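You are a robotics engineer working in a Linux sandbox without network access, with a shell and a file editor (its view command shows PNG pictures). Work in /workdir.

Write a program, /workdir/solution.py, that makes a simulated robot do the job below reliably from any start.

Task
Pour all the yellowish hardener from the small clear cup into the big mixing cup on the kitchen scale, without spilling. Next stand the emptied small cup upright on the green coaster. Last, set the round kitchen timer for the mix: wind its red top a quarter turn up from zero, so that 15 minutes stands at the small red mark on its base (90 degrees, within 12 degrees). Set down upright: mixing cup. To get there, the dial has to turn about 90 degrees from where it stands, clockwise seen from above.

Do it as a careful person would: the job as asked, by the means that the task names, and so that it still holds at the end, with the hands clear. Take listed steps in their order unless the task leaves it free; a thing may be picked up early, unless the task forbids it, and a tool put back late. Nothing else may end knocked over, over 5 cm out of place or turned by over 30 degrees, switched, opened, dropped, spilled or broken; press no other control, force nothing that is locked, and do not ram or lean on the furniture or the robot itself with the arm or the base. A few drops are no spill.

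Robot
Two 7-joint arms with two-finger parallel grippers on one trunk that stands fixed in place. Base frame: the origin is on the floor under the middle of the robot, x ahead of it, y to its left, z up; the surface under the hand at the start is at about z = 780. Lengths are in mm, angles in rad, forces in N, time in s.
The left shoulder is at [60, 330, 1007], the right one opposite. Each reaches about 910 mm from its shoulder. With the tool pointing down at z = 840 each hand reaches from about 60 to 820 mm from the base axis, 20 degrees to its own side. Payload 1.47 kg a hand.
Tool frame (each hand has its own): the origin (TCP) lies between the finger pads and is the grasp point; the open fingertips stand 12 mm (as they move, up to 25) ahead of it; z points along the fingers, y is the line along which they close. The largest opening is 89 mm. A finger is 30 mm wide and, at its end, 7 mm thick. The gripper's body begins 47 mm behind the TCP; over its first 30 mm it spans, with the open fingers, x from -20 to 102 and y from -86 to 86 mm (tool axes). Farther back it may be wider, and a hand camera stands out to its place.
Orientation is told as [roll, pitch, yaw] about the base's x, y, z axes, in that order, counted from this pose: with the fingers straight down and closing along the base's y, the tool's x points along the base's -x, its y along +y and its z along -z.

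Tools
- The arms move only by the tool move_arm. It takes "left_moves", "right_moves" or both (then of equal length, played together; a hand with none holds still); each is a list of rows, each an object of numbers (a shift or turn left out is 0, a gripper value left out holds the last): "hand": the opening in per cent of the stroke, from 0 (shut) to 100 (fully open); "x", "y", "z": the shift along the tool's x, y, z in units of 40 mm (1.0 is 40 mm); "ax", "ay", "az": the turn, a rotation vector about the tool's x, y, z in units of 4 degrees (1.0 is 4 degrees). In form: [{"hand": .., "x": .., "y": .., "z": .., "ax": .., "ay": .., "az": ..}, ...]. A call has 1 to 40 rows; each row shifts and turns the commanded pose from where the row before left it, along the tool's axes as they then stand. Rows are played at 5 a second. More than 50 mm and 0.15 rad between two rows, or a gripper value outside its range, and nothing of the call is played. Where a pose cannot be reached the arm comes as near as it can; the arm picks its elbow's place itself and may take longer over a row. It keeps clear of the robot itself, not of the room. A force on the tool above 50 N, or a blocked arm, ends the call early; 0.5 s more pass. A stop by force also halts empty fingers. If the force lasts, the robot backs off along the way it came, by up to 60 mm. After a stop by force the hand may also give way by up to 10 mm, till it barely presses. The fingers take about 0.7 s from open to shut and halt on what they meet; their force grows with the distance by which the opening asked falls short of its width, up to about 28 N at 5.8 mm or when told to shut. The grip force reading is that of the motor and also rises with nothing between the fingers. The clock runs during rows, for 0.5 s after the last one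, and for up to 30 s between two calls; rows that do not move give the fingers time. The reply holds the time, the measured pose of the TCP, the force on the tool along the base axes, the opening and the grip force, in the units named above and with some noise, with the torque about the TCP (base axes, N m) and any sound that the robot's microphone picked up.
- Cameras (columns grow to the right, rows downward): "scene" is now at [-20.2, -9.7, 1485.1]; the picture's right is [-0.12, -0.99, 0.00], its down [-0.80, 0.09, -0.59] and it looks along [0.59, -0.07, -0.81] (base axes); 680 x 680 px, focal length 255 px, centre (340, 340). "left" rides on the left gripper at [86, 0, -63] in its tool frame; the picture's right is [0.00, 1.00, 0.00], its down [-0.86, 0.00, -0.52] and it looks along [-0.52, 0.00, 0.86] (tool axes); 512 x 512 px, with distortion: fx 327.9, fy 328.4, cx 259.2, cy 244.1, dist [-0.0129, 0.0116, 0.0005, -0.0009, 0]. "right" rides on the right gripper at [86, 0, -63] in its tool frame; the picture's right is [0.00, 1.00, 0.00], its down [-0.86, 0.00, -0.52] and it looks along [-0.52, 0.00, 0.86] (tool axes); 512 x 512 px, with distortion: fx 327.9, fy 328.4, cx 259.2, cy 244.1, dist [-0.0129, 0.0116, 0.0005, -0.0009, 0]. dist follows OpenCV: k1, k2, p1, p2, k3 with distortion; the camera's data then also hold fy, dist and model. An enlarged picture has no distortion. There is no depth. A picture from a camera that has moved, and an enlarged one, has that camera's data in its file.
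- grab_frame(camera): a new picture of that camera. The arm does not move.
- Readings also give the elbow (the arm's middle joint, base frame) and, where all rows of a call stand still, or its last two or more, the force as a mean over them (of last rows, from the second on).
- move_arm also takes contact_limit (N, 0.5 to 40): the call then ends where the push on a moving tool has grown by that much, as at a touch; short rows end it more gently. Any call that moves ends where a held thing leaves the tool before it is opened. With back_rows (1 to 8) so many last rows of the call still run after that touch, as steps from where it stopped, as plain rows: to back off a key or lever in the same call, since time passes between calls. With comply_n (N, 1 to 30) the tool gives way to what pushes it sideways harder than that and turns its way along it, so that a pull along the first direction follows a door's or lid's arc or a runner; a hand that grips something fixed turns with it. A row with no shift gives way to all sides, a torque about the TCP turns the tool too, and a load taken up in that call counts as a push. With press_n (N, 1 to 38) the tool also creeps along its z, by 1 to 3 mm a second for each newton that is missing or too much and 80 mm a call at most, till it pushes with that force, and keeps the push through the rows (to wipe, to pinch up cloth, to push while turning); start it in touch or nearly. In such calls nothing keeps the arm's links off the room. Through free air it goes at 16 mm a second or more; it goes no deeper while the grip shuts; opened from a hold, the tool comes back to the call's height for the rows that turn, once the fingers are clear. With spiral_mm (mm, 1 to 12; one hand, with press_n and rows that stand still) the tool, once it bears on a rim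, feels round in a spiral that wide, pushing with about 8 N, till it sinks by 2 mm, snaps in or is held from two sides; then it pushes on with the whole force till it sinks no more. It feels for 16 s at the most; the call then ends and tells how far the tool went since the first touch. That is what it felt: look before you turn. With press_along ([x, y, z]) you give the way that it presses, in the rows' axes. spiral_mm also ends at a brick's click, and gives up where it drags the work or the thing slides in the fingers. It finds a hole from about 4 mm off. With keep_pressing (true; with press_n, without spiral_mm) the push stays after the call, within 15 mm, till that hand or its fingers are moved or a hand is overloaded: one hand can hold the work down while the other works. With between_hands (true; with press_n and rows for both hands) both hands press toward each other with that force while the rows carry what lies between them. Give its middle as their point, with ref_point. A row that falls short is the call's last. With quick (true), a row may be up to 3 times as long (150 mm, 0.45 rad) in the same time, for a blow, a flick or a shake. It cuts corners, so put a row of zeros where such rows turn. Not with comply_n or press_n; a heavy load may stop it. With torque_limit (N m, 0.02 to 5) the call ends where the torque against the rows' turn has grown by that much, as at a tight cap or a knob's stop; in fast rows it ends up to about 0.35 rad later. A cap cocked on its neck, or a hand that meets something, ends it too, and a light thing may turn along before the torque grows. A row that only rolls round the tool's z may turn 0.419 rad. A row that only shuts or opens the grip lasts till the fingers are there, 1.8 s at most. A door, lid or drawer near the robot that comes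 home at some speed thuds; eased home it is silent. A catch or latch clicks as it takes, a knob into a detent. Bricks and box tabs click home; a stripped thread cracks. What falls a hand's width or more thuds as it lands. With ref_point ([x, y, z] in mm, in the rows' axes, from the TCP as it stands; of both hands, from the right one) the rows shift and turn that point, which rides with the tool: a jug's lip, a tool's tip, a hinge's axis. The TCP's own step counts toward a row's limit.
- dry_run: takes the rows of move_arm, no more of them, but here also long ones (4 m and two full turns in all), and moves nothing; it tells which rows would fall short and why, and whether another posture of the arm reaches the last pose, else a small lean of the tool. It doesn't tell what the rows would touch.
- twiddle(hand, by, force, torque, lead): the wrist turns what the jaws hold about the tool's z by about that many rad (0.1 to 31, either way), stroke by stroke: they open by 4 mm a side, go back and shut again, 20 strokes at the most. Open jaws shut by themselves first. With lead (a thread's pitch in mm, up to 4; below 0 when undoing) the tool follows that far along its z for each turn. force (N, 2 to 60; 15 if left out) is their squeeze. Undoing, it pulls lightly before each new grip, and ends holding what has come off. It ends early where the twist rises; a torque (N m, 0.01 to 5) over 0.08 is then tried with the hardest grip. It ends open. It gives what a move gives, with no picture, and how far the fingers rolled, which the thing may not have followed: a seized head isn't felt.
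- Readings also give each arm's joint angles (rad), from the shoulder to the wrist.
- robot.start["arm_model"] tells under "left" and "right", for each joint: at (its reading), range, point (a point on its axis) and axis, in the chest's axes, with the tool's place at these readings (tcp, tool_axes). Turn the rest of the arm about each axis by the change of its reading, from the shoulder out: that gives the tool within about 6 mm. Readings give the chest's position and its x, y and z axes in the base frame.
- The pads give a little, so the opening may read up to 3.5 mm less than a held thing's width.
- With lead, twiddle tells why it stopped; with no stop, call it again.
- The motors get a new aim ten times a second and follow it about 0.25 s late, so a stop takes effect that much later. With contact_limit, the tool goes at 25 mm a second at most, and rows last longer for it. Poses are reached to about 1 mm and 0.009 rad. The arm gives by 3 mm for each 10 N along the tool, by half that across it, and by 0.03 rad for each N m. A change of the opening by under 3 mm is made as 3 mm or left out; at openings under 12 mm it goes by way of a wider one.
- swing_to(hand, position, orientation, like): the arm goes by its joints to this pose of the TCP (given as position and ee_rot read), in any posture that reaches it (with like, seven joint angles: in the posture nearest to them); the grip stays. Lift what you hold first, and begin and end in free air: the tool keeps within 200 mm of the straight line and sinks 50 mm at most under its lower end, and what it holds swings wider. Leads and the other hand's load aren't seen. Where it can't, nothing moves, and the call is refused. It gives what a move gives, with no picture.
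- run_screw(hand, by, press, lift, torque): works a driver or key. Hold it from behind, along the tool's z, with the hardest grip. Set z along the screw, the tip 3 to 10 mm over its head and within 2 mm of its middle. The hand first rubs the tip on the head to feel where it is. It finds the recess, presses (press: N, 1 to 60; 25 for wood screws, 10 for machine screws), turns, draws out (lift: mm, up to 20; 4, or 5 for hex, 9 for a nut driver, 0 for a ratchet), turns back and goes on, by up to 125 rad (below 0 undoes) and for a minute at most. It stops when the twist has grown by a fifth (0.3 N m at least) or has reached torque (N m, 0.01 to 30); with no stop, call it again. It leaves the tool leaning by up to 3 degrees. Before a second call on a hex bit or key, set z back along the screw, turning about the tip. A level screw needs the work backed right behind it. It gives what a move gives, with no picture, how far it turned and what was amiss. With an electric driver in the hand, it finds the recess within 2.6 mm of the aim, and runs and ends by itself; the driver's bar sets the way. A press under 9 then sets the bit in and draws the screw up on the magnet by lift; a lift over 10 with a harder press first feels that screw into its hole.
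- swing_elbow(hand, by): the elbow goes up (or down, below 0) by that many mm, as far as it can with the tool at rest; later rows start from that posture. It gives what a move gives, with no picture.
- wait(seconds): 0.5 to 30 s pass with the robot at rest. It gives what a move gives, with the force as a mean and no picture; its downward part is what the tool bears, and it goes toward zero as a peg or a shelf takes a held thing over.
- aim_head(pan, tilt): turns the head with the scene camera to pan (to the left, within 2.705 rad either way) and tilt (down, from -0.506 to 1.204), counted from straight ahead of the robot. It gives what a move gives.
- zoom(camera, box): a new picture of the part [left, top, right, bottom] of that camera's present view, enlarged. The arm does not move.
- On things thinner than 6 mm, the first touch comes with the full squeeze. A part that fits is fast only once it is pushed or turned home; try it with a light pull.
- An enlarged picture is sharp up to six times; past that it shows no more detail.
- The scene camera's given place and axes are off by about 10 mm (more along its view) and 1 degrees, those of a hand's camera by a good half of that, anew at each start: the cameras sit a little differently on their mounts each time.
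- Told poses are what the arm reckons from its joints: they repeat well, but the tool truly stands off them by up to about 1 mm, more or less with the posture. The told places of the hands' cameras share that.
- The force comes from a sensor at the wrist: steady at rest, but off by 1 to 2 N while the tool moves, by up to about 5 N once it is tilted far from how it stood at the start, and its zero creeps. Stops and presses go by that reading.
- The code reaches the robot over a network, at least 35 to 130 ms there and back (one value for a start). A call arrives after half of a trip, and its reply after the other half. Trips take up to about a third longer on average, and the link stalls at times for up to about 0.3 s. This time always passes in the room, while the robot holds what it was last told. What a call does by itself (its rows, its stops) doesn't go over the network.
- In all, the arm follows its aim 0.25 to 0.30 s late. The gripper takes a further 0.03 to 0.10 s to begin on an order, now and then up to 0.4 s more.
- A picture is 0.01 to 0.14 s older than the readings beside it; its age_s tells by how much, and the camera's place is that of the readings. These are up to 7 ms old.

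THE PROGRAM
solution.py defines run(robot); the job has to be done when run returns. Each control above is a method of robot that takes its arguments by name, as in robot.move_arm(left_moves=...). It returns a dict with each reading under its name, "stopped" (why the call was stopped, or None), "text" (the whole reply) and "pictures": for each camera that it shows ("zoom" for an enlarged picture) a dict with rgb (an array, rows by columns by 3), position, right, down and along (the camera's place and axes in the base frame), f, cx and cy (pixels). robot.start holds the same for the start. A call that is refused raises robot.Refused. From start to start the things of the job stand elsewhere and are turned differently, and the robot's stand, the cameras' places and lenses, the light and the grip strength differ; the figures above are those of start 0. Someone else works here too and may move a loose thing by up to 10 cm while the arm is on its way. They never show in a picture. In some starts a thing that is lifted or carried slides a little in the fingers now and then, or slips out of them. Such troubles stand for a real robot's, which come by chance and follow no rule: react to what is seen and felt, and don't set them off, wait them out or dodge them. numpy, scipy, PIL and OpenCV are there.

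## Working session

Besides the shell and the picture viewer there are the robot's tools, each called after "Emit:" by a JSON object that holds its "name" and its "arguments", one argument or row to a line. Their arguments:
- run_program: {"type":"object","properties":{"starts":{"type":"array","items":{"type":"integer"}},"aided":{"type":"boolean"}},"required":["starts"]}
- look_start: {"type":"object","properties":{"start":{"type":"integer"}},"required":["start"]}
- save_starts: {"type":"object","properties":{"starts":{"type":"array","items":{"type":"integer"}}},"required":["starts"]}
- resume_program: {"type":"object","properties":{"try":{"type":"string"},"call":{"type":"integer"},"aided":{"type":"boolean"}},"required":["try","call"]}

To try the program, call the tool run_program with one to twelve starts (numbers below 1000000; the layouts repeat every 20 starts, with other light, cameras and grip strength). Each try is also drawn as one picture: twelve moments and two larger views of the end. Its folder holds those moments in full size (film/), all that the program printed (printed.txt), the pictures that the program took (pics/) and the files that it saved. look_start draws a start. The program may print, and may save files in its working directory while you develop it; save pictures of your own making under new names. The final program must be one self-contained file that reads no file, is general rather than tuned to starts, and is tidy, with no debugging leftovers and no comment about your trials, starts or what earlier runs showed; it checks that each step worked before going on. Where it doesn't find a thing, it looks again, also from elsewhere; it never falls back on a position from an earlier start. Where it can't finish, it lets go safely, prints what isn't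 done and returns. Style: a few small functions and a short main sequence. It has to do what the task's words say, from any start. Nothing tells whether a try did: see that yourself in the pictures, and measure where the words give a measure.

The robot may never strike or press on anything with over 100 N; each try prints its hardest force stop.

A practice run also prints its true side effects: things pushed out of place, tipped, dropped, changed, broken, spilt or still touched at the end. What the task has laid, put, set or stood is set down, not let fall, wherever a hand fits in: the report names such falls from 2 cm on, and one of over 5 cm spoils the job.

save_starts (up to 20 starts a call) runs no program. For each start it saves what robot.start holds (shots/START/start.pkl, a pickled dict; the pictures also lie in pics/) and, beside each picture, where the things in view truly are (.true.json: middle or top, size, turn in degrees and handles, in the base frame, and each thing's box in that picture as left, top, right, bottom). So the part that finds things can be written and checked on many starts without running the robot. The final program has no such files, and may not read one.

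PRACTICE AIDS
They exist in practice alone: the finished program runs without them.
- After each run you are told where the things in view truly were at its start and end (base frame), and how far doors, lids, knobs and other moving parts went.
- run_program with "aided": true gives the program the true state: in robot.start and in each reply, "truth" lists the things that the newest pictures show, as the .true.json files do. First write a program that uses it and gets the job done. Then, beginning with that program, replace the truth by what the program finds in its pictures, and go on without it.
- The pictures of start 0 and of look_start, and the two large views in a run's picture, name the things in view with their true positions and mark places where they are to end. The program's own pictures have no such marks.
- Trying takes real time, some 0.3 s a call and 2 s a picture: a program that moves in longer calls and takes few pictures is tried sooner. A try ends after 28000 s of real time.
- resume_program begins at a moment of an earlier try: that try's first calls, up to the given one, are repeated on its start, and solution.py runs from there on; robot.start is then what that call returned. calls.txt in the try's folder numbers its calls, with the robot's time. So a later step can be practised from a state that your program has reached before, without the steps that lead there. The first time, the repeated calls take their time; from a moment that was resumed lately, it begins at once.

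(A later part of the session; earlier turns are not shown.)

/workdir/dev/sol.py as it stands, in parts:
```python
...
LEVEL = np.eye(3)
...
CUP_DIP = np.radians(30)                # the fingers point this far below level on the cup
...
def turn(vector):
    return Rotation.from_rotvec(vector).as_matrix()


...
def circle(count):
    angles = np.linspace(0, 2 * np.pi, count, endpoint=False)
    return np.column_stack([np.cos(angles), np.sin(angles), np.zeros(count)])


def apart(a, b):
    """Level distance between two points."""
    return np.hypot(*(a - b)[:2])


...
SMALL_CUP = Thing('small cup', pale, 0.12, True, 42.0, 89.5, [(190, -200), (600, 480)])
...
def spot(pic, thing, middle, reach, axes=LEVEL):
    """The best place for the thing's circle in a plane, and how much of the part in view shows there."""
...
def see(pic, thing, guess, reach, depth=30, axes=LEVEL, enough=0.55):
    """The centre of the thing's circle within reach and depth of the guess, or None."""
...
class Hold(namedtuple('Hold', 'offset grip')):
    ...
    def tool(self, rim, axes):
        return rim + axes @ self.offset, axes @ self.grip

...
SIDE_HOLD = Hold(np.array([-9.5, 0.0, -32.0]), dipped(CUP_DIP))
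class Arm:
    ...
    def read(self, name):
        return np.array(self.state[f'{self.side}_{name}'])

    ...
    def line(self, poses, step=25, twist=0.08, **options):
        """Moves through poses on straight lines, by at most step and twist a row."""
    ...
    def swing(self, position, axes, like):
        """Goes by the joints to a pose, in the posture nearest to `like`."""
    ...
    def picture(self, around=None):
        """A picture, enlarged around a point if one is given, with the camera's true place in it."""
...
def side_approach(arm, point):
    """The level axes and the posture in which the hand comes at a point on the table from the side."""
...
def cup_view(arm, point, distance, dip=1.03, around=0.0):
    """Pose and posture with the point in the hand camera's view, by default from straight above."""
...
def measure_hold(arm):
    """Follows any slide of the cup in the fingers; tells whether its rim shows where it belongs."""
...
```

```bash
cd /workdir && cmp solution.py dev/sol.py && cmp solution.py dev/final_v6.py && wc -l solution.py && cat solution.py | sed -n 1,440p
```

```text
870 solution.py
"""Pour the hardener into the mixing cup, stand the small cup on the coaster, wind the timer.

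Every thing of the job shows as a level circle of known size: a pale rim or a coloured disc.
The head camera gives a first guess, a hand camera the exact place. Lengths in mm, angles in rad.
"""
from collections import namedtuple
from contextlib import suppress

import cv2
import numpy as np
from scipy.ndimage import median_filter, uniform_filter, uniform_filter1d
from scipy.optimize import least_squares
from scipy.spatial.transform import Rotation

TABLE = 780.0
TRIES = 5
UP = np.array([0.0, 0.0, 1.0])
LEVEL = np.eye(3)
DOWN = np.diag([-1.0, 1.0, -1.0])       # tool axes at roll, pitch and yaw 0
CAMERA = np.array([86.0, 0.0, -63.0])   # hand camera's place and view, in tool axes
SIGHT = np.array([-0.517, 0.0, 0.856])
PARKED = np.array([290.0, 0.0, 200.0])  # from its shoulder, where a hand is out of the way
EASY_REACH = 600.0                      # from its shoulder, for a hand that points down
CRAMPED = 200.0                         # nearer to its shoulder, a raised hand meets its own arm
TABLE_GRID = np.stack(np.meshgrid(range(180, 800, 3), range(-450, 520, 3), TABLE + 40), axis=-1)[:, :, 0]
STROKE = 88.9                           # the gripper's largest opening
PINCH = 6.0                             # N; a gentle pinch suits the light, tapered cup
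CUP_DIP = np.radians(30)                # the fingers point this far below level on the cup
POUR_POSTURE = np.array([-0.2, 0.62, 0.6, 1.45, -1.45, 0.38, 1.25])
# the cup's tilt in degrees, and the height of its lip over the mixing cup's rim
POUR_PATH = [(0, 125), (20, 115), (40, 95), (50, 80), (60, 70), (70, 62), (90, 58), (105, 58), (120, 62)]
WIND = 90                               # degrees that the timer is to show
RUN_DOWN = 2.5                          # degrees that it runs down while it is read


class Trouble(Exception):
    """A step cannot be finished."""


class Again(Trouble):
    """The cup has to be taken anew."""


class OutOfReach(Trouble):
    """The arm cannot get to a pose."""


# ---------------------------------------------------------------- geometry

def turn(vector):
    return Rotation.from_rotvec(vector).as_matrix()


def facing(azimuth):
    """Level axes whose x points along the azimuth."""
    return turn(azimuth * UP)


def azimuth_of(vector):
    return np.arctan2(vector[1], vector[0])


def dipped(dip):
    """Tool axes with the fingers along x, lowered by dip, and the camera on top."""
    return turn([0, dip - np.pi / 2, 0]) @ np.diag([1.0, -1.0, -1.0])


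def circle(count):
    angles = np.linspace(0, 2 * np.pi, count, endpoint=False)
    return np.column_stack([np.cos(angles), np.sin(angles), np.zeros(count)])


def apart(a, b):
    """Level distance between two points."""
    return np.hypot(*(a - b)[:2])


# ---------------------------------------------------------------- seeing

def pale(rgb):
    return np.log(rgb.min(axis=2))


def whitish(rgb):
    return np.log(rgb.min(axis=2) / rgb.max(axis=2))


def green(rgb):
    return np.log(rgb[..., 1] / rgb[..., 0])


def red(rgb):
    return -green(rgb)


def yellowish(rgb):
    return np.log(rgb[..., 1] ** 2 / (rgb[..., 0] * rgb[..., 2]))


# A circle to look for: the shade that it shows in, its size, its height over the table and the area to search.
Thing = namedtuple('Thing', 'name shade contrast is_rim radius height area dome', defaults=[None, None])
SMALL_CUP = Thing('small cup', pale, 0.12, True, 42.0, 89.5, [(190, -200), (600, 480)])
BIG_CUP = Thing('mixing cup', pale, 0.12, True, 74.0, 184.0, [(640, -100), (940, 380)])
COASTER = Thing('coaster', green, 0.35, False, 48.0, 9.0, [(190, -230), (600, 480)])
TIMER = Thing('timer', red, 0.6, False, 31.0, 54.0, [(190, -560), (620, 140)],
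              dome=[(31.0, -5.0), (30.0, -1.0), (28.2, 3.0), (23.2, 7.0)])
CUP_FOOT = Thing('foot of the small cup', pale, 0.12, True, 30.0, 1.5)
CUP_DEPTH = SMALL_CUP.height - CUP_FOOT.height
TAPER = 0.12                            # the slope of the small cup's wall
GAP = 4.0                               # an outline is compared with what lies this far to each side


def project(pic, points):
    offset = points - pic['position']
    depth = np.maximum(offset @ pic['along'], 1)
    x, y = offset @ pic['right'] / depth, offset @ pic['down'] / depth
    k1, k2, p1, p2, k3 = pic.get('dist', [0] * 5)
    r2 = x * x + y * y
    gain = 1 + r2 * (k1 + r2 * (k2 + r2 * k3)) + 2 * (p1 * y + p2 * x)
    return np.stack([pic['cx'] + pic['f'] * (x * gain + p2 * r2),
                     pic['cy'] + pic.get('fy', pic['f']) * (y * gain + p1 * r2)], axis=-1)


def sample(pic, shade, points):
    """The picture's shade at a grid of points in the room; nan outside the view."""
    rgb = cv2.GaussianBlur(pic['rgb'].astype(np.float32), (0, 0), 1.0) + 20
    pixels = project(pic, points).astype(np.float32)
    return cv2.remap(shade(rgb), pixels, None, cv2.INTER_LINEAR, borderValue=np.nan)


def enlarged(robot, camera, points):
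    """An enlarged picture of the part of the view that holds the points."""
    pic = robot.grab_frame(camera=camera)['pictures'][camera]
    pixels, size = project(pic, points), len(pic['rgb'])
    side = min(np.ptp(pixels, axis=0).max(), size)
    corner = np.clip((pixels.min(axis=0) + pixels.max(axis=0) - side) / 2, 0, size - side)
    return robot.zoom(camera=camera, box=[int(v) for v in (*corner, *(corner + side))])['pictures']['zoom']


def outline(thing, inner, on, outer):
    """How clearly three shades across a line show the thing's outline; 1 is clear."""
    strength = on - np.maximum(inner, outer) if thing.is_rim else inner - outer
    return np.nan_to_num(strength) / thing.contrast


def spot(pic, thing, middle, reach, axes=LEVEL):
    """The best place for the thing's circle in a plane, and how much of the part in view shows there."""
    nx, ny = np.broadcast_to(reach, 2).astype(int)
    pad = int(np.max(thing.radius) + GAP + 1)
    grid = np.mgrid[-nx - pad:nx + pad + 1, -ny - pad:ny + pad + 1].transpose(1, 2, 0)
    plane, rays, score, in_view = sample(pic, thing.shade, middle + grid @ axes[:, :2].T), circle(48), 0, 0
    for ray, radius in zip(rays, np.broadcast_to(thing.radius, len(rays))):
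        corners = np.rint(pad + np.outer(radius + GAP * np.array([-1, 0, 1]), ray[:2])).astype(int)
        shades = [plane[i:i + 2 * nx + 1, j:j + 2 * ny + 1] for i, j in corners]
        score += np.clip(outline(thing, *shades), -0.3, 1)
        in_view += np.isfinite(shades[2])
    score /= np.maximum(in_view, 0.6 * len(rays))
    i, j = np.unravel_index(score.argmax(), score.shape)
    return middle + axes @ [i - nx, j - ny, 0], score.max()


def fit(pic, thing, centre, axes):
    """Moves the thing's circle onto its outline in the picture."""
    eye, radii, rays = pic['position'], thing.radius + np.linspace(-4, 4, 33), circle(72) @ axes.T
    gap = GAP if thing.is_rim else GAP / 3

    def beyond(middle, radius, sights):
        hits = eye + sights * ((middle - eye) @ axes[:, 2] / (sights @ axes[:, 2]))[:, None]
        return np.linalg.norm(hits - middle, axis=1) - radius

    def misses(middle, sights, start):
        circles = [beyond(middle + rise * UP, radius, sights) for radius, rise in thing.dome or [(thing.radius, 0)]]
        return np.r_[np.min(circles, axis=0), (middle - start) / 60]

    for _ in range(3):
        strength = outline(thing, *[sample(pic, thing.shade, centre + (radii + side)[:, None, None] * rays)
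                                    for side in (-gap, 0, gap)])
        clear = strength.max(axis=0) > 0.5
        weight = np.maximum(strength - strength.max(axis=0) / 2, 0)[:, clear]
        sights = centre + (radii @ weight / weight.sum(axis=0))[:, None] * rays[clear] - eye
        centre = least_squares(misses, centre, args=(sights, centre), loss='cauchy', f_scale=0.5).x
    return centre


def see(pic, thing, guess, reach, depth=30, axes=LEVEL, enough=0.55):
    """The centre of the thing's circle within reach and depth of the guess, or None."""
    steps = int(np.ceil(depth * thing.radius / (2 * np.linalg.norm(guess - pic['position']))))
    places = [spot(pic, thing, guess + shift * axes[:, 2], reach, axes)
              for shift in np.linspace(-depth, depth, 2 * steps + 1)]
    centre, score = max(places, key=lambda place: place[1])
    return fit(pic, thing, centre, axes) if score > enough else None


# ---------------------------------------------------------------- moving

class Hold(namedtuple('Hold', 'offset grip')):
    """The tool's place and axes, told from the middle of the cup's rim in the cup's axes."""

    def tool(self, rim, axes):
        return rim + axes @ self.offset, axes @ self.grip

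    def cup(self, position, tool_axes):
        axes = tool_axes @ self.grip.T
        return position - axes @ self.offset, axes


SIDE_HOLD = Hold(np.array([-9.5, 0.0, -32.0]), dipped(CUP_DIP))


class Arm:
    """One arm with its gripper and camera."""

    def __init__(self, robot, side):
        self.robot, self.side, self.state = robot, side, robot.start
        self.model = {key: np.array(value) for key, value in robot.start['arm_model'][side].items()}
        self.chest = np.array(robot.start['chest position'])
        self.shoulder = self.chest + self.model['point'][0]
        self.outward = 1 if side == 'left' else -1      # the arms are mirror images of each other
        self.high_up = self.shoulder + [340, -130 * self.outward, 100]      # room to change the posture
        self.mount = np.zeros(6)        # shift and turn of the camera from its told place
        self.opening = STROKE           # the opening last asked for
        self.hold = None
        self.free_place = None          # where this hand first took the cup

    def read(self, name):
        return np.array(self.state[f'{self.side}_{name}'])

    def pose(self):
        return self.read('position'), Rotation.from_euler('xyz', self.read('ee_rot')).as_matrix() @ DOWN

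    def polar(self, point):
        return apart(point, self.shoulder), azimuth_of(point - self.shoulder)

    def forward(self, joints):
        axes, origin = LEVEL, self.chest
        for step, point in zip(turn(self.model['axis'] * (joints - self.model['at'])[:, None]), self.model['point']):
            axes, origin = axes @ step, origin + axes @ (point - step @ point)
        return origin + axes @ self.model['tcp'], axes @ self.model['tool_axes'].T

    def solve(self, position, axes, like, pull=0.01):
        """The joint angles for a pose that lie nearest to `like`; a stronger pull toward it lets the pose give."""
        def misses(joints):
            reached, reached_axes = self.forward(joints)
            twist = Rotation.from_matrix(reached_axes @ axes.T).as_rotvec()
            return np.r_[(reached - position) / 300, twist, pull * (joints - like)]

        low, high = (self.model['range'] + [0.03, -0.03]).T
        best = least_squares(misses, np.clip(like, low, high), bounds=(low, high))
        if np.linalg.norm(best.fun[:6]) > pull:
            raise OutOfReach(f'the {self.side} hand cannot reach {position.round()}')
        return best.x

    def note(self, reply, may_touch=False):
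        """Takes in a reply; raises if the cup is gone or the move was stopped unasked."""
        self.state = reply
        if self.hold and self.read('grasp_force') < PINCH / 2 and not self.pinch_cup():
            raise Again('the cup slipped out of the fingers')
        if reply['stopped'] and not may_touch:
            raise (Again if 'left the tool' in reply['stopped'] else Trouble)(reply['stopped'])
        return bool(reply['stopped'])

    def play(self, rows, **options):
        """Plays rows; tells whether they ended at a touch."""
        for first in range(0, len(rows), 40):
            reply = self.robot.move_arm(**{f'{self.side}_moves': rows[first:first + 40]}, **options)
            if self.note(reply, 'contact_limit' in options):
                return True
        return False

    def line(self, poses, step=25, twist=0.08, **options):
        """Moves through poses on straight lines, by at most step and twist a row."""
        (position, axes), rows = self.pose(), []
        for goal, goal_axes in poses:
            shift, spin = goal - position, Rotation.from_matrix(axes.T @ goal_axes).as_rotvec()
            count = int(max(np.linalg.norm(shift) / step, np.linalg.norm(spin) / twist)) + 1
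            for done in range(count):
                move = shift @ axes @ turn(spin * done / count) / 40
                values = np.r_[move, np.degrees(spin) / 4] / count
                rows.append(dict(zip(('x', 'y', 'z', 'ax', 'ay', 'az'), values.tolist())))
            position, axes = goal, goal_axes
        return self.play(rows, **options)

    def shift(self, *offsets, **options):
        position, axes = self.pose()
        return self.line([(position + offset, axes) for offset in offsets], **options)

    def rise(self, height):
        """Goes straight up to at least this height over the table."""
        missing = TABLE + height - self.read('position')[2]
        if missing > 10:
            self.shift(missing * UP)

    def swing(self, position, axes, like):
        """Goes by the joints to a pose, in the posture nearest to `like`."""
        angles = Rotation.from_matrix(axes @ DOWN).as_euler('xyz')
        joints = self.solve(position, axes, like)
        try:
            self.note(self.robot.swing_to(hand=self.side, position=position.tolist(),
                                          orientation=angles.tolist(), like=joints.tolist()))
        except self.robot.Refused as why:
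            raise OutOfReach(str(why)) from why

    def travel(self, goal, goal_axes, like, straight=False):
        """Goes to a pose in short swings that lead the arm into the posture `like`, if asked on a straight line."""
        joints, (position, axes) = self.read('joint angles'), self.pose()
        way, spin = self.solve(goal, goal_axes, like) - joints, Rotation.from_matrix(axes.T @ goal_axes).as_rotvec()
        for share in np.linspace(0, 1, int(np.abs(way).max() / 0.3) + 2)[1:]:
            pose, plain = (position + share * (goal - position), axes @ turn(share * spin)), joints + share * way
            for step in (self.solve(*pose, plain, pull=0.5), plain) if straight else (plain,):
                with suppress(OutOfReach):
                    self.swing(*self.forward(step), step)
                    break
            else:
                self.line([self.forward(plain)], step=20, twist=0.06)

    def grip(self, opening):
        self.opening = opening
        rows = [{'hand': 100 * opening / STROKE}, {}]
        self.note(self.robot.move_arm(**{f'{self.side}_moves': rows}), may_touch=True)

    def pinch_cup(self):
        """Closes in small steps while the pinch is too weak; tells whether the cup is between the fingers."""
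        hold, self.hold = self.hold or SIDE_HOLD, None
        while self.read('grasp_force') < PINCH:
            if self.opening < 50:
                return False
            self.grip(min(self.opening - 3.3, 76))
        self.hold = hold
        if self.free_place is None:
            self.free_place = self.read('position')
        return True

    def picture(self, around=None):
        """A picture, enlarged around a point if one is given, with the camera's true place in it."""
        if around is None:
            pic = self.robot.grab_frame(camera=self.side)['pictures'][self.side]
        else:
            pic = enlarged(self.robot, self.side, around + 60 * circle(8))
        told = np.column_stack([pic['right'], pic['down'], pic['along']])
        right, down, along = (told @ turn(self.mount[3:])).T
        return dict(pic, position=pic['position'] + told @ self.mount[:3], right=right, down=down, along=along)


# ---------------------------------------------------------------- finding

def guesses(robot, thing, hint):
    """Places where the thing may be: a hint, as the head sees it from three sides, then a grid over its area."""
    if hint is not None:
        yield hint
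    low, high = np.array(thing.area, float)
    z = TABLE + thing.height
    corners = np.array([[x, y, z] for x in (low[0] - 50, high[0] + 50) for y in (low[1] - 50, high[1] + 50)])
    for pan in (0, 0.4, -0.4):
        robot.aim_head(pan=pan, tilt=0.9)
        centre, score = spot(enlarged(robot, 'scene', corners), thing, corners.mean(axis=0), (high - low) / 2)
        if score > 0.2:
            yield centre
    for x in np.arange(low[0] + 100, high[0], 200):
        for y in np.arange(low[1] + 100, high[1], 200):
            yield np.array([x, y, z])


def find(arm, thing, hover, hint=None):
    """Takes the hand's camera to one guess after another until it sees the thing."""
    for guess in guesses(arm.robot, thing, hint):
        try:
            hover(arm, guess)
        except OutOfReach:
            continue
        centre = see(arm.picture(), thing, guess, 130)
        if centre is not None:
            return centre
    raise Trouble(f'the {thing.name} was not found')


def survey(arm, thing, guess, poses):
    """Looks at the thing from several poses, which tells both its place and how the camera sits.

    Gives the centre and the views, or None where the views disagree, as when the thing was moved."""
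    views, before, arm.mount = [], arm.mount, np.zeros(6)
    for pose in poses:
        try:
            arm.swing(*pose)
        except OutOfReach:
            continue
        pic = arm.picture(around=guess)
        centre = see(pic, thing, guess, 30)
        if centre is None:
            break
        views.append((pic, centre))
    else:
        def misses(x):
            errors = [x[:6] / [5, 5, 12, 0.01, 0.01, 0.01], [(x[8] - guess[2]) / 3]]
            for pic, centre in views:
                told = np.column_stack([pic['right'], pic['down'], pic['along']])
                seen = x[:3] + turn(x[3:6]) @ ((centre - pic['position']) @ told)
                errors.append((pic['position'] + told @ seen - x[6:]) / 0.6)
            return np.concatenate(errors)

        best = least_squares(misses, np.r_[np.zeros(6), guess], x_scale='jac')
        if len(views) >= 3 and np.abs(best.fun[7:]).max() < 4:
            arm.mount = best.x[:6]
            return best.x[6:], views
    arm.mount = before
    return None


# ---------------------------------------------------------------- the small cup

def side_approach(arm, point):
    """The level axes and the posture in which the hand comes at a point on the table from the side."""
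    distance, radial = arm.polar(point)
    postures = np.array([[-1.4, 0.5, 0.1, 2.66, -2.64, -1.04, 0.0], [-1.3, 0.58, 0.3, 2.5, -2.35, -1.0, 0.2],
                         [-1.1, 0.65, 0.45, 2.35, -1.8, -0.85, 0.25], [-0.7, 0.75, 0.4, 2.08, -1.1, -0.65, 0.2]])
    like = np.array([np.interp(distance, [130, 250, 420, 620], joint) for joint in postures.T])
    like[0] -= arm.outward * radial
    return facing(radial - arm.outward * np.radians(np.interp(distance, [200, 620], [75, 28]))), like


def cup_view(arm, point, distance, dip=1.03, around=0.0):
    """Pose and posture with the point in the hand camera's view, by default from straight above."""
    reach, radial = arm.polar(point)
    point = point + max(CRAMPED - reach, 0) * facing(radial)[:, 0]
    level, like = side_approach(arm, point)
    axes = facing(arm.outward * around) @ level @ dipped(dip)
    return point - axes @ (CAMERA + distance * SIGHT), axes, like


def hover_empty(arm, point):
    arm.rise(140)
    arm.swing(*cup_view(arm, np.r_[point[:2], TABLE + SMALL_CUP.height], 270))


def withdraw(arm):
    """Opens the hand and takes it back and up, clear of the cup."""
    arm.hold = None
    arm.grip(STROKE)
    back = -70 * SIDE_HOLD.cup(*arm.pose())[1][:, 0]
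    arm.shift(back, back + 80 * UP, step=15)
```

```bash
cd /workdir && sed -n 440,900p solution.py; cat dev/lean.py
```

```text
def reach_for_cup(arm, rim):
    """Brings the open fingers round the cup, looking on the way; tells whether it stayed in its place."""
    level, like = side_approach(arm, rim)
    arm.swing(*cup_view(arm, rim, 190, CUP_DIP))
    for offset, step in (([-70, 0, 20], 25), ([-45, 0, 0], 12), ([0, 0, 0], 12)):
        seen = see(arm.picture(), SMALL_CUP, rim, 20, depth=5)
        if seen is None or apart(seen, rim) > 5:
            return False
        arm.line([SIDE_HOLD.tool(seen + level @ offset, level)], step=step)
    seen = see(arm.picture(), SMALL_CUP, rim, 20, depth=5)
    return seen is not None and apart(seen, rim) < 5


def measure_hold(arm):
    """Follows any slide of the cup in the fingers; tells whether its rim shows where it belongs."""
    pic, (position, axes) = arm.picture(), arm.pose()
    for _ in range(2):
        rim, cup_axes = arm.hold.cup(position, axes)
        rim = see(pic, SMALL_CUP, rim, 15, depth=15, axes=cup_axes)
        if rim is None:
            return False
        foot = see(pic, CUP_FOOT, rim - CUP_DEPTH * cup_axes[:, 2], 20, depth=2, axes=cup_axes, enough=0.45)
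        if foot is not None:
            cup_axes = turn(np.cross(cup_axes[:, 2], rim - foot) / CUP_DEPTH) @ cup_axes
        arm.hold = Hold((position - rim) @ cup_axes, cup_axes.T @ axes)
    return True


def take_cup(arm, hint=None):
    """Finds the small cup, grips it from the side and lifts it, unless it is held already; gives the arm."""
    if arm.hold:
        return arm
    arm.grip(STROKE)
    for _ in range(TRIES):
        rim = find(arm, SMALL_CUP, hover_empty, hint)
        if not arm.mount.any():
            rim[2] = TABLE + SMALL_CUP.height
            aside = 1.1 if arm.polar(rim)[0] > 330 else -1.2
            views = [cup_view(arm, rim, 270), cup_view(arm, rim, 180, around=aside),
                     cup_view(arm, rim, 180), cup_view(arm, rim, 190, CUP_DIP)]
            found = survey(arm, SMALL_CUP, rim, views)
            if not found:
                continue
            rim = found[0]
        if reach_for_cup(arm, rim) and arm.pinch_cup():
            arm.shift(20 * UP, step=8)
            measure_hold(arm)
            arm.shift(80 * UP, step=20)
            return arm
        withdraw(arm)
    raise Trouble('the small cup could not be gripped')


def carry(arm, rim, level, like):
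    arm.rise(150)
    arm.travel(*arm.hold.tool(rim, level), like, straight=True)
    measure_hold(arm)


# ---------------------------------------------------------------- pouring

def hover_before_big(arm, big):
    """Carries the cup to where the camera sees the mixing cup past it, higher than that cup's rim."""
    radial = arm.polar(big)[1]
    rim = big + facing(radial) @ [-270, 0, 0]
    rim[2] = TABLE + BIG_CUP.height + 115
    like = np.array([-0.75 - radial, 0.45, 0.55, 2.1, -1.55, -0.6, 0.75])
    carry(arm, rim, facing(radial - 0.25), like)


def pour_pose(big, level, degrees, height):
    """The small cup's rim and axes, tipped to the right with its lip over the mixing cup."""
    axes = level @ turn([np.radians(degrees), 0, 0])
    return big + level @ [0, 8, height] + axes @ [0, SMALL_CUP.radius, 0], axes


def liquid_share(arm):
    """The share of the tipped cup's inside that shows yellowish."""
    measure_hold(arm)
    rim, axes = arm.hold.cup(*arm.pose())
    tint = sample(arm.picture(), yellowish, rim + np.linspace(4, 38, 35)[:, None, None] * circle(120) @ axes.T)
    return np.mean(tint > np.nanmedian(tint) + 0.15)


def tip_out(arm, big, level):
    """Tips the cup slowly, lets it drain and rights it again; tells whether it is empty."""
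    def follow(path, twist):
        arm.line([arm.hold.tool(*pour_pose(big, level, *point)) for point in path], step=12, twist=twist)

    for path, twist in ((POUR_PATH[:3], 0.06), (POUR_PATH[3:7], 0.025), (POUR_PATH[7:], 0.04)):
        follow(path, twist)
        measure_hold(arm)
    for _ in range(TRIES):
        arm.note(arm.robot.wait(seconds=8))
        empty = liquid_share(arm) < 0.02
        if empty:
            break
    try:
        follow(POUR_PATH[-2:0:-1] + [(0, 200)], 0.08)
    except Again:
        if not empty:
            raise
    return empty


def pour(arm):
    for _ in range(TRIES):
        big = find(arm, BIG_CUP, hover_before_big)
        big[2] = TABLE + BIG_CUP.height
        radial = arm.polar(big)[1]
        level = facing(radial + 0.26)
        carry(arm, *pour_pose(big, level, 0, 150), POUR_POSTURE)
        seen = see(arm.picture(), BIG_CUP, big, 40, depth=5, enough=0.3)
        if seen is not None and apart(seen, big) < 20 and tip_out(arm, np.r_[seen[:2], big[2]], level):
            return
        hover_before_big(arm, big)
    raise Trouble('the hardener could not be poured out')


# ---------------------------------------------------------------- setting down

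def standing_pose(arm, place, height):
    """The tool's pose with the cup's foot at a height over a place on the table.

    A cup that has pivoted far in the fingers is left leaning, which keeps the wrist off the table."""
    lean = max(CUP_DIP - 0.1 + np.arcsin(arm.hold.grip[2, 2]), 0)
    axes = side_approach(arm, place)[0] @ turn([0, lean, 0])
    return arm.hold.tool(np.r_[place[:2], TABLE + height] + SMALL_CUP.height * axes[:, 2], axes)


def hover_loaded(arm, point):
    """Carries the cup to where the camera sees the point through it."""
    level, like = side_approach(arm, point)
    carry(arm, np.r_[point[:2], TABLE + SMALL_CUP.height + 110] - 60 * level[:, 0], level, like)


def check_hold(arm):
    if not measure_hold(arm):
        raise Again('the cup sits askew in the fingers')


def hover_coaster(arm, point):
    hover_loaded(arm, point)
    check_hold(arm)


def set_down(arm, place):
    """Lowers the cup onto a place until it stands, lets go and withdraws."""
    if not arm.line([standing_pose(arm, place, -25)], step=3, contact_limit=3):
        print('The cup was lowered all the way without a felt touch.')
    withdraw(arm)


def put_back(arm):
    """Sets the cup down where this hand first took it."""
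    hover_loaded(arm, arm.free_place)
    arm.line([standing_pose(arm, arm.free_place, 100), standing_pose(arm, arm.free_place, 50)])
    set_down(arm, arm.free_place)


def stand_on_coaster(arm):
    """Stands the cup on the coaster and gives the place where it stands."""
    for _ in range(TRIES):
        coaster = find(arm, COASTER, hover_coaster)
        arm.line([standing_pose(arm, coaster, height) for height in (90, 25)])
        check_hold(arm)
        seen = see(arm.picture(), COASTER, coaster, 25, depth=5)
        if seen is not None and apart(seen, coaster) < 8:
            break
        arm.shift(85 * UP)
    else:
        raise Trouble('the coaster did not stay in its place')
    arm.line([standing_pose(arm, seen, COASTER.height + 8)], step=8)
    set_down(arm, seen)
    rim = np.r_[seen[:2], TABLE + COASTER.height + SMALL_CUP.height]
    hover_empty(arm, rim)
    pic = arm.picture()
    standing, under = see(pic, SMALL_CUP, rim, 40, depth=5), see(pic, COASTER, coaster, 40, depth=5)
    if standing is None or under is None or apart(standing, under) > 12:
        raise Again('the cup does not stand on the coaster')
    return standing


# ---------------------------------------------------------------- a cup that has fallen

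def from_above(arm, point, heading, dip=np.pi / 2):
    """Pose and posture with the fingers pointing down at a point and the camera toward the heading."""
    radial = arm.polar(point)[1]
    roll = arm.outward * azimuth_of(facing(heading - radial)[:, 0])
    return point, facing(heading) @ dipped(dip), np.array([-arm.outward * radial, 0.2, 0, 2.2, 0, 1, roll])


def park(*arms):
    """Opens the hands and takes them up and aside, out of the head's view."""
    for arm in arms:
        if arm.opening < STROKE:
            arm.grip(STROKE)
        arm.rise(220)
        arm.travel(*from_above(arm, arm.shoulder + PARKED, 0))


def view_table(robot):
    """How whitish the table shows to the head, place by place."""
    robot.aim_head(pan=0, tilt=0.9)
    return sample(enlarged(robot, 'scene', TABLE_GRID.reshape(-1, 3)), whitish, TABLE_GRID)


def whiter_places(robot, before):
    """The places on the table that show whiter than before, the clearest first."""
    whiter, places = uniform_filter(np.clip(np.nan_to_num(view_table(robot) - before), -0.1, 0.3), 21), []
    while whiter.max() > 0.06 and len(places) < TRIES:
        places.append(TABLE_GRID.reshape(-1, 3)[whiter.argmax()])
        whiter[np.linalg.norm(TABLE_GRID - places[-1], axis=2) < 90] = 0
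    return places


def spot_lying(pic, guess, heading, reach):
    """The best score and middle for the silhouette of the cup on its side, with its mouth toward the heading."""
    axes, rays, eye = facing(heading) @ turn([0, np.pi / 2 - TAPER, 0]), circle(48), pic['position']
    middle = np.r_[guess[:2], TABLE + CUP_FOOT.radius + TAPER * CUP_DEPTH / 2]
    ends = np.vstack([middle + ((middle[2] - TABLE + TAPER * half) * rays + half * UP) @ axes.T
                      for half in (-CUP_DEPTH / 2, CUP_DEPTH / 2)])
    flat = eye + (ends - eye) * ((middle - eye)[2] / (ends - eye)[:, 2:]) - middle
    radii = np.min((flat @ rays.T).max(axis=0) / np.maximum(rays @ rays.T, 1e-3), axis=1)
    middle, score = spot(pic, SMALL_CUP._replace(is_rim=False, contrast=0.3, radius=radii), middle, reach)
    return score, heading, middle


def see_fallen(pic, guess):
    """How the cup rests near the guess, a point on its axis and the heading of its mouth; None where it is not."""
    for rest, height in (('upright', SMALL_CUP.height), ('upside down', 5)):
        rim = see(pic, SMALL_CUP, np.r_[guess[:2], TABLE + height], 90, depth=10)
        if rim is not None:
            return rest, rim, None
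    score, heading, middle = max(spot_lying(pic, guess, step, 90) for step in np.radians(range(0, 360, 10)))
    score, heading, middle = max(spot_lying(pic, middle, heading + step, 12) for step in np.radians(range(-12, 13, 3)))
    return ('lying', middle, heading) if score > 0.62 else None


def settle_over(arm, place):
    """Follows the fallen cup from above until two looks agree; gives what see_fallen tells."""
    heading = arm.polar(place)[1]
    with suppress(OutOfReach):
        for look in range(TRIES):
            arm.swing(*from_above(arm, np.r_[place[:2], TABLE + 220], heading))
            seen = see_fallen(arm.picture(), place)
            if seen is None or seen[1][0] < TABLE_GRID[..., 0].min():
                break
            if look and apart(seen[1], place) < 5:
                return seen
            place, heading = seen[1], heading if seen[2] is None else seen[2]
    return None


def turn_sideways(arm):
    """Brings the arm, high over the table, into its posture for work from the side."""
    level, like = side_approach(arm, arm.high_up)
    arm.travel(arm.high_up, level @ SIDE_HOLD.grip, like)


def grip_from_above(arm, point, heading):
    """Grips and lifts the cup, with the fingers leaning so that they sit on a lying cup as on a standing one."""
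    _, axes, like = from_above(arm, point, heading, CUP_DIP + np.pi / 2 - TAPER)
    arm.swing(point - 110 * axes[:, 2], axes, like)
    if arm.line([(point, axes)], step=5, contact_limit=4) or not arm.pinch_cup():
        arm.grip(STROKE)
    arm.rise(220)
    arm.swing(*from_above(arm, arm.high_up, 0))
    if arm.hold:
        turn_sideways(arm)


def find_fallen(left, right, table):
    """Looks for the cup where the table has changed; gives the arm that is over it and what see_fallen tells."""
    park(left, right)
    for place in whiter_places(left.robot, table) + [left.free_place]:
        arm = min(left, right, key=lambda arm: max(arm.polar(place)[0], EASY_REACH))
        seen = settle_over(arm, place)
        if seen:
            return arm, *seen
        park(arm)
    raise Trouble('the small cup fell and was not found again')


def take_fallen(arm, rest, point, heading):
    """Grips the cup however it has come to rest."""
    if rest == 'upright':
        turn_sideways(arm)
        take_cup(arm, point)
    elif rest == 'lying':
        grip_from_above(arm, point + facing(heading) @ [12, 0, 10], heading)
    else:
        grip_from_above(arm, point + (CUP_DEPTH - 25) * UP, arm.polar(point)[1])


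def recover_cup(left, right, table):
    """Gives an arm that holds the emptied cup mouth up; a cup that is held otherwise is laid down and taken anew."""
    for _ in range(2 * TRIES):
        arm = right if right.hold else left
        with suppress(Again):
            if not arm.hold:
                take_fallen(*find_fallen(left, right, table))
            elif measure_hold(arm):
                return arm
            else:
                put_back(arm)
    raise Trouble('the small cup fell and could not be taken up again')


# ---------------------------------------------------------------- the timer

def hover_timer(arm, point):
    """Points the right hand down over a point; near the shoulder the wrist has to fold the other way."""
    distance, radial = arm.polar(point)
    if distance < 290:
        yaw, like = radial + 0.53, [radial + 0.9, -0.6, -0.55, 2.4, 2.8, -1.3, 0]
    else:
        yaw, like = radial + np.pi, [radial, -0.2, 0, 2.2, 0, 1.2, 0]
    like[6] = -2.4
    arm.rise(220)
    arm.swing(np.r_[point[:2], TABLE + 240], facing(yaw - like[6]) @ DOWN, np.array(like))


def over_timer(arm, timer, roll):
    """Pose and posture just over the timer, with the last joint at `roll`."""
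    like = arm.read('joint angles')
    yaw = azimuth_of(-arm.pose()[1][:, 0]) + like[6] - roll
    return np.r_[timer[:2], TABLE + 95], facing(yaw) @ DOWN, np.r_[like[:6], roll]


def dial_print(views):
    """The ink of the timer's numerals, degree by degree from the red mark; None where the mark does not show."""
    rays = circle(360)
    nearest = np.argmax([rays @ (pic['position'] - centre) for pic, centre in views], axis=0)

    def strip(shade, low, high):
        wall = TIMER.radius * rays + np.linspace(low, high, 9)[:, None, None] * UP
        rows = np.nan_to_num([sample(pic, shade, centre + wall).mean(axis=0) for pic, centre in views])
        return np.choose(nearest, rows - median_filter(rows, (1, 45), mode='wrap'))

    mark = uniform_filter1d(strip(red, -30, -24), 5, mode='wrap')
    ink = uniform_filter1d(np.clip(-strip(pale, -11, -7), 0, 0.15), 5, mode='wrap')
    return np.roll(ink - ink.mean(), -mark.argmax()) if mark.max() > 0.12 else None


def read_timer(arm, timer=None):
    """Looks at the timer from all round, first at the place given; gives its place and its print."""
    for _ in range(TRIES):
        if timer is None:
            timer = np.r_[find(arm, TIMER, hover_timer)[:2], TABLE + TIMER.height]
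        found = survey(arm, TIMER, timer, [over_timer(arm, timer, roll) for roll in np.linspace(-2.4, 2.4, 5)])
        ink = dial_print(found[1]) if found else None
        if ink is not None:
            return found[0], ink
        timer = None
    raise Trouble('the timer could not be read')


def turn_dial(arm, timer, angle, cup):
    """Turns the timer's top clockwise, pressing on it so that the base stays; the fingers keep away from the cup."""
    across = azimuth_of(-arm.pose()[1][:, 0]) + arm.read('joint angles')[6] - azimuth_of(cup - timer)
    arm.swing(*over_timer(arm, timer, (across + np.pi / 2) % np.pi - np.pi / 2 - angle / 2))
    seen = see(arm.picture(), TIMER, timer, 30, depth=5)
    if seen is None or apart(seen, timer) > 4:
        return
    if not arm.line([(np.r_[timer[:2], TABLE + 60], arm.pose()[1])], step=5, contact_limit=6):
        arm.grip(66)
        arm.grip(0)
        if arm.read('width') > 55:
            count = int(abs(angle) / 0.1) + 1
            arm.play([{}] * 5, press_n=10)
            arm.play([{}] * 3 + [{'az': float(np.degrees(angle)) / 4 / count}] * count + [{}] * 3, press_n=10)
        arm.grip(STROKE)
    arm.shift(50 * UP, step=15)


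def wind_timer(arm, cup):
    """Winds the timer until its print has moved past the red mark by a quarter turn."""
    timer, at_zero = read_timer(arm)
    wound = 0
    for _ in range(TRIES):
        turn_dial(arm, timer, np.radians(WIND + RUN_DOWN - wound), cup)
        timer, ink = read_timer(arm, timer)
        wound = max(range(-10, 140), key=lambda degrees: at_zero @ np.roll(ink, degrees))
        if abs(wound - WIND) <= 6:
            return
    raise Trouble(f'the timer stands at {wound} degrees')


# ---------------------------------------------------------------- the job

def with_cup(take, step):
    """Does a step with the arm that holds the cup, taking the cup anew where that is needed."""
    for _ in range(TRIES):
        try:
            return step(take())
        except Again as why:
            print(f'Once more: {why}.')
    raise Trouble('the cup was lost too often')


def clear_hand(arm):
    """Puts a cup that is still held back where it was taken from, opens the hand and lifts it clear."""
    try:
        if arm.hold:
            put_back(arm)
        elif arm.opening < STROKE:
            arm.grip(STROKE)
        arm.rise(220)
    except (Trouble, arm.robot.Refused) as why:
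        print(f'The {arm.side} hand could not be cleared: {why}.')


def run(robot):
    left, right = Arm(robot, 'left'), Arm(robot, 'right')
    to_do = ['pour the hardener', 'stand the small cup on the coaster', 'set the timer']
    try:
        park(left, right)
        table = view_table(robot)
        with_cup(lambda: take_cup(left), pour)
        to_do.pop(0)
        cup = with_cup(lambda: recover_cup(left, right, table), stand_on_coaster)
        to_do.pop(0)
        park(left, right)
        wind_timer(right, cup)
    except (Trouble, robot.Refused) as why:
        print(f'Not done: {", ".join(to_do)} ({why}).')
    clear_hand(left)
    clear_hand(right)
import sys, json, numpy as np
from PIL import Image
sys.path.insert(0,'dev')
from sol import *
np.set_printoptions(precision=1, suppress=True, linewidth=160)
def ld(d,n):
    j=json.load(open(f'{d}/pics/{n:03d}_left.json')); p={k:(np.array(v) if isinstance(v,list) else v) for k,v in j.items()}
    p['rgb']=np.asarray(Image.open(f'{d}/pics/{n:03d}_left.png').convert('RGB')); return p
d='runs/034_start30442'
def show(p,g):
    for name,ax in [('level',LEVEL)]+[(str(a),t) for a,t in zip(range(0,360,45),turn(0.16*circle(8)))]:
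        sc=max(spot(p,SMALL_CUP,g+s*ax[:,2],20,ax)[1] for s in (-5,0,5))
        print('  ',name,'%.2f'%sc,see(p,SMALL_CUP,g,20,depth=5,axes=ax))
g=see(ld(d,150),SMALL_CUP,np.array([330,40,870.]),130); print(g); show(ld(d,150),g)
print('side'); show(ld(d,152),g)
import glob
print([f[-12:-9] for f in sorted(glob.glob(d+'/pics/*_left.png'))][:14])
```

```bash
cd /workdir && python - <<'EOF'
s=open('dev/sol.py').read()
old=s[s.index("def reach_for_cup(arm, rim):"):s.index("def measure_hold(arm):")]
new='''def see_standing(pic, rim):
    """The small cup's rim if it is still in this place, else None; the cup may lean, as on the coaster's edge."""
    leaning = max(turn(0.16 * circle(8)), key=lambda axes: spot(pic, SMALL_CUP, rim, 20, axes)[1])
    for axes in (LEVEL, leaning):
        seen = see(pic, SMALL_CUP, rim, 20, depth=5, axes=axes)
        if seen is not None and apart(seen, rim) < 5:
            return seen
    return None


def reach_for_cup(arm, rim):
    """Brings the open fingers round the cup, looking on the way; tells whether it stayed in its place."""
    level, like = side_approach(arm, rim)
    arm.swing(*cup_view(arm, rim, 190, CUP_DIP))
    for offset, step in (([-70, 0, 20], 25), ([-45, 0, 0], 12), ([0, 0, 0], 12)):
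        seen = see_standing(arm.picture(), rim)
        if seen is None:
            return False
        arm.line([SIDE_HOLD.tool(seen + level @ offset, level)], step=step)
    return see_standing(arm.picture(), rim) is not None


'''
s=s.replace(old,new)
open('dev/sol.py','w').write(s)
EOF
cat dev/wrap.py; ls dev; cat runs/034_start30442/printed.txt | tail -20; cp dev/sol.py solution.py
```

```text
# ======== dev logging ========
import time, traceback, pickle
_run, _see, _spot, _survey, _check, _share = run, see, spot, survey, measure_hold, liquid_share
LOG = []; TR = {}; ST = {'n': 0, 't': 0, 'best': 0, 'r': None}
NAMES = {'small cup': 'small mixing cup', 'mixing cup': 'mixing cup', 'coaster': 'resin coaster', 'timer': 'dial'}
def log(*a, show=False):
    s = '%3d %5.1f ' % (ST['n'], ST['t']) + ' '.join(str(np.round(x, 1).tolist()) if isinstance(x, np.ndarray) else str(x) for x in a)
    LOG.append(s)
    if show and ST.setdefault('shown', []).append(1) is None and len(ST['shown']) <= 7: print(s[:130])
class Spy:
    def __init__(s, robot): s._r = robot; s.start = robot.start; s.Refused = robot.Refused; s._t(robot.start)
    def _t(s, r):
        for t in r.get('truth', []) or []:
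            n = t['name']
            if n not in ('small mixing cup', 'mixing cup', 'resin coaster', 'dial', 'kitchen timer', 'kitchen scale', 'funnel'): continue
            old = TR.get(n); TR[n] = t
            h = 'right' if ST['r'] and ST['r']['left_width'] > 80 else 'left'
            if n == 'small mixing cup' and ST['r'] and 64 < ST['r'][h + '_width'] < 80:
                p = np.array(ST['r'][h + '_position']); R = Rotation.from_euler('xyz', ST['r'][h + '_ee_rot']).as_matrix() @ DOWN
                it = R.T @ (np.array(t['centre']) - p); o = ST.get('it'); ST['it'] = it
                if o is not None and np.linalg.norm(it - o) > 2.5: log('SLID', np.round(it - o), 'tilt', t.get('tilt'), t['centre'], show=np.linalg.norm(it - o) > 10); ST['slid'] = ST.get('slid', 0) + 1
            elif old and np.linalg.norm(np.array(t['centre']) - old['centre']) > 2.5 and not (n == 'small mixing cup' and ST.pop('it', None) is not None):
                log('MOVED', n, old['centre'], t['centre'], 'tilt', t.get('tilt'), show=True)
    def __getattr__(s, name):
        f = getattr(s._r, name)
        def g(**kw):
            ST['n'] += 1
            try: r = f(**kw)
            except s.Refused as e: log('REFUSED', name, str(e)[:150], show=True); raise
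            if 't' in r: ST['t'] = r['t']
            if 'left_position' in r:
                ST['r'] = r
                if name in ('move_arm', 'swing_to'):
                    h = kw.get('hand') or ('left' if 'left_moves' in kw else 'right')
                    e = np.round(np.array(r[h + '_joint angles']) - kw['like'], 2).tolist() if 'like' in kw else ''
                    log(name, h, r[h + '_position'], 'w', r[h + '_width'], 'g', r[h + '_grasp_force'], 'F', r[h + '_ft_force'], 'q', np.round(r[h + '_joint angles'], 2).tolist(), 'DEV %s' % e if e and np.abs(e).max() > 0.15 else '')
                    extra = [l for l in r['text'].split('\n') if any(k in l for k in ('short', 'sound', 'heard', 'thud', 'click'))]
                    if extra: log('TEXT', extra, show='thud' not in extra[0])
                if r['stopped']: log('STOP', r['stopped'][:52], show='changed by as much' not in r['stopped'])
            if r.get('pictures'): s._t(r)
            return r
        return g
def true_centre(thing):
    t = TR.get(NAMES.get(thing.name))
    return None if t is None else np.r_[t['centre'][:2], t['foot_top_z'][1] if 'foot_top_z' in t else TABLE + thing.height]
def spot(pic, thing, middle, reach, axes=LEVEL):
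    c, s = _spot(pic, thing, middle, reach, axes); ST['best'] = max(ST['best'], s)
    if np.ndim(reach) and not np.ndim(thing.radius):
        t = true_centre(thing); log('HEAD', thing.name, c, '%.2f' % s, 'err', None if t is None else c - t)
    return c, s
def see(pic, thing, guess, reach, **kw):
    ST['best'] = 0; t0 = time.time(); c = _see(pic, thing, guess, reach, **kw); t = true_centre(thing)
    log('SEE', thing.name, reach, c, 'score %.2f' % ST['best'], 'err', None if t is None or c is None else c - t, '%.1fs' % (time.time() - t0), show=c is None and thing is not CUP_FOOT and reach != 90)
    return c
def survey(arm, thing, guess, poses):
    f = _survey(arm, thing, guess, poses); t = true_centre(thing)
    log('SURVEY', thing.name, f and f[0], 'err', None if t is None or not f else f[0] - t, 'mount', arm.mount[:3], np.degrees(arm.mount[3:]), 'dial', TR.get('dial', {}).get('now'), show=not f)
    return f
def measure_hold(arm):
    p = _check(arm); log('HOLD', arm.hold.offset, np.degrees(Rotation.from_matrix(SIDE_HOLD.grip @ arm.hold.grip.T).as_rotvec()), 'true', ST.get('it'), TR.get('small mixing cup', {}).get('tilt')); return p
def liquid_share(arm):
    v = _share(arm); log('LIQUID %.3f' % v); return v
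_turn = turn_dial
def turn_dial(arm, timer, angle, cup):
    log('TURN %.1f' % np.degrees(angle), show=abs(np.degrees(angle) - 92.5) > 0.1); _turn(arm, timer, angle, cup)
_fallen, _lying = see_fallen, spot_lying
def spot_lying(*a):
    r = _lying(*a); ST['ly'] = max(ST.get('ly', 0), r[0]); return r
def see_fallen(pic, guess):
    ST['ly'] = 0; r = _fallen(pic, guess); t = TR.get('small mixing cup', {})
    log('FALLEN', guess, r and r[0], r and r[1], r and r[2] and '%.0f' % np.degrees(r[2]), '%.2f' % ST['ly'], 'true', t.get('centre'), t.get('tilt'), show=bool(r) and r[0] != ST.get('rest')); ST['rest'] = r and r[0]
    pickle.dump((pic, guess, t), open('fallen_%d.pkl' % ST['n'], 'wb'))
    return r
_view = view_table
def view_table(robot):
    v = _view(robot); ST.setdefault('views', []).append(v)
    if len(ST['views']) > 1: pickle.dump((ST['views'][0], v, TR.get('small mixing cup')), open('view_%d.pkl' % ST['n'], 'wb'))
    return v
def run(robot):
    try: _run(Spy(robot))
    except Exception: log(traceback.format_exc()[-600:]); print(traceback.format_exc()[-160:])
    log('END'); print('slides', ST.get('slid', 0))
    open('log.txt', 'w').write('\n'.join(LOG) + '\n')
drop.py
drop2.py
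endure.py
events.py
exp.py
fake.py
fall.py
final_v5.py
final_v6.py
flip.py
k4.py
kin.py
ld.py
lean.py
lib.py
looks.sh
m130.png
model.py
mont.py
plan.py
plan2.py
plan3.py
plan4.py
proof.png
proof.py
r1.py
r2.py
r3.py
r4.py
reachgrid.py
sim.py
sl.sh
sol.py
sol_v1.py
sol_v2.py
sol_v3.py
sol_v4.py
st.py
stale.py
t1.py
t10.py
t11.py
t12.py
t13.py
t14.py
t15.py
t16.py
t17.py
t18.py
t19.py
t2.py
t20.py
t21.py
t22.py
t23.py
t24.py
t25.py
t26.py
t27.py
t3.py
t4.py
t5.py
t6.py
t7.py
t8.py
t9.py
tour.py
tour2.py
tour3.py
vis.py
wrap.py
wrapq.py
Once more: the cup slipped out of the fingers.
Not done: stand the small cup on the coaster, set the timer (the small cup could not be gripped).
```

Emit:
{"name": "run_program", "arguments": {
  "starts": [30442]
}}

```text
start 30442: the program ran to its end; ended at 183 s after 157 calls; force stops 0; side effects: none; picture: runs/035_start30442/film.png
truly, at the start (base frame, mm): small mixing cup middle [224.0, 263.0, 825.0], turned -83.0 degrees; mixing cup middle [799.0, 135.0, 882.0], turned 75.0 degrees; resin coaster middle [331.0, 113.0, 784.0], turned 107.0 degrees; dial middle [427.0, -5.0, 828.0], turned to 0.0 degrees (shut 0.0, open 355.0); kitchen timer middle [427.0, -5.0, 797.0], turned 96.0 degrees
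truly, at the end (base frame, mm): small mixing cup middle [331.0, 114.0, 834.0], turned -76.0 degrees; mixing cup middle [799.0, 135.0, 882.0], turned 75.0 degrees; resin coaster middle [331.0, 113.0, 784.0], turned 107.0 degrees; dial middle [428.0, -5.0, 828.0], turned to 90.6 degrees (shut 0.0, open 355.0); kitchen timer middle [428.0, -5.0, 797.0], turned 96.0 degrees; glove box middle [597.0, -156.0, 812.0], turned -98.0 degrees; power key middle [719.0, 154.0, 801.0], slid to -0.0 (shut 0.0, open 2.0); kitchen scale middle [792.0, 129.0, 792.0], turned -78.0 degrees
truly, parts that move: dial turns from 0 (shut) to 355 (open) degrees: 0 at the start, 0 to 92.4 on the way, 90.6 at the end; power key slides from 0 (shut) to 2 (open) mm: -0 at the start, -0 to -0 on the way, -0 at the end; tare key slides from 0 (shut) to 2 (open) mm: -0 at the start, -0 to -0 on the way, -0 at the end
```

```bash
cd /workdir && cat runs/035_start30442/printed.txt; echo ---; wc -l runs/035_start30442/calls.txt runs/034_start30442/calls.txt; sed -n 70,125p runs/034_start30442/calls.txt | cut -c1-150
```

```text
---
 157 runs/035_start30442/calls.txt
 159 runs/034_start30442/calls.txt
 316 total
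70 64.5 s grab_frame
71 72.8 s move_arm
72 72.9 s grab_frame
73 76.9 s move_arm
74 77.0 s grab_frame
75 86.3 s wait
76 86.4 s grab_frame
77 87.3 s grab_frame
78 94.7 s move_arm
79 94.7 s grab_frame
80 96.6 s aim_head
81 96.7 s grab_frame
82 96.7 s zoom
83 98.1 s swing_to
84 99.3 s swing_to
85 100.5 s swing_to
86 101.6 s swing_to
87 102.6 s swing_to
88 103.6 s swing_to
89 103.7 s grab_frame
90 104.6 s grab_frame
91 105.5 s grab_frame
92 107.4 s move_arm
93 108.4 s move_arm
94 109.4 s move_arm
95 110.4 s move_arm
96 112.0 s move_arm
97 113.0 s move_arm
98 114.0 s move_arm
99 115.4 s move_arm
100 117.0 s move_arm
101 118.1 s swing_to
102 119.2 s swing_to
103 120.3 s swing_to
104 121.4 s swing_to
105 122.5 s swing_to
106 123.7 s swing_to
107 124.8 s swing_to
108 126.0 s swing_to
109 127.2 s swing_to
110 128.3 s swing_to
111 129.4 s swing_to
112 130.2 s swing_to
113 131.3 s aim_head
114 131.3 s grab_frame
115 131.4 s zoom
116 133.2 s swing_to
117 133.2 s grab_frame
118 134.3 s swing_to
119 134.4 s grab_frame
120 135.7 s swing_to
121 136.8 s swing_to
122 138.0 s swing_to
123 139.1 s swing_to
124 140.2 s swing_to
125 141.3 s swing_to
```

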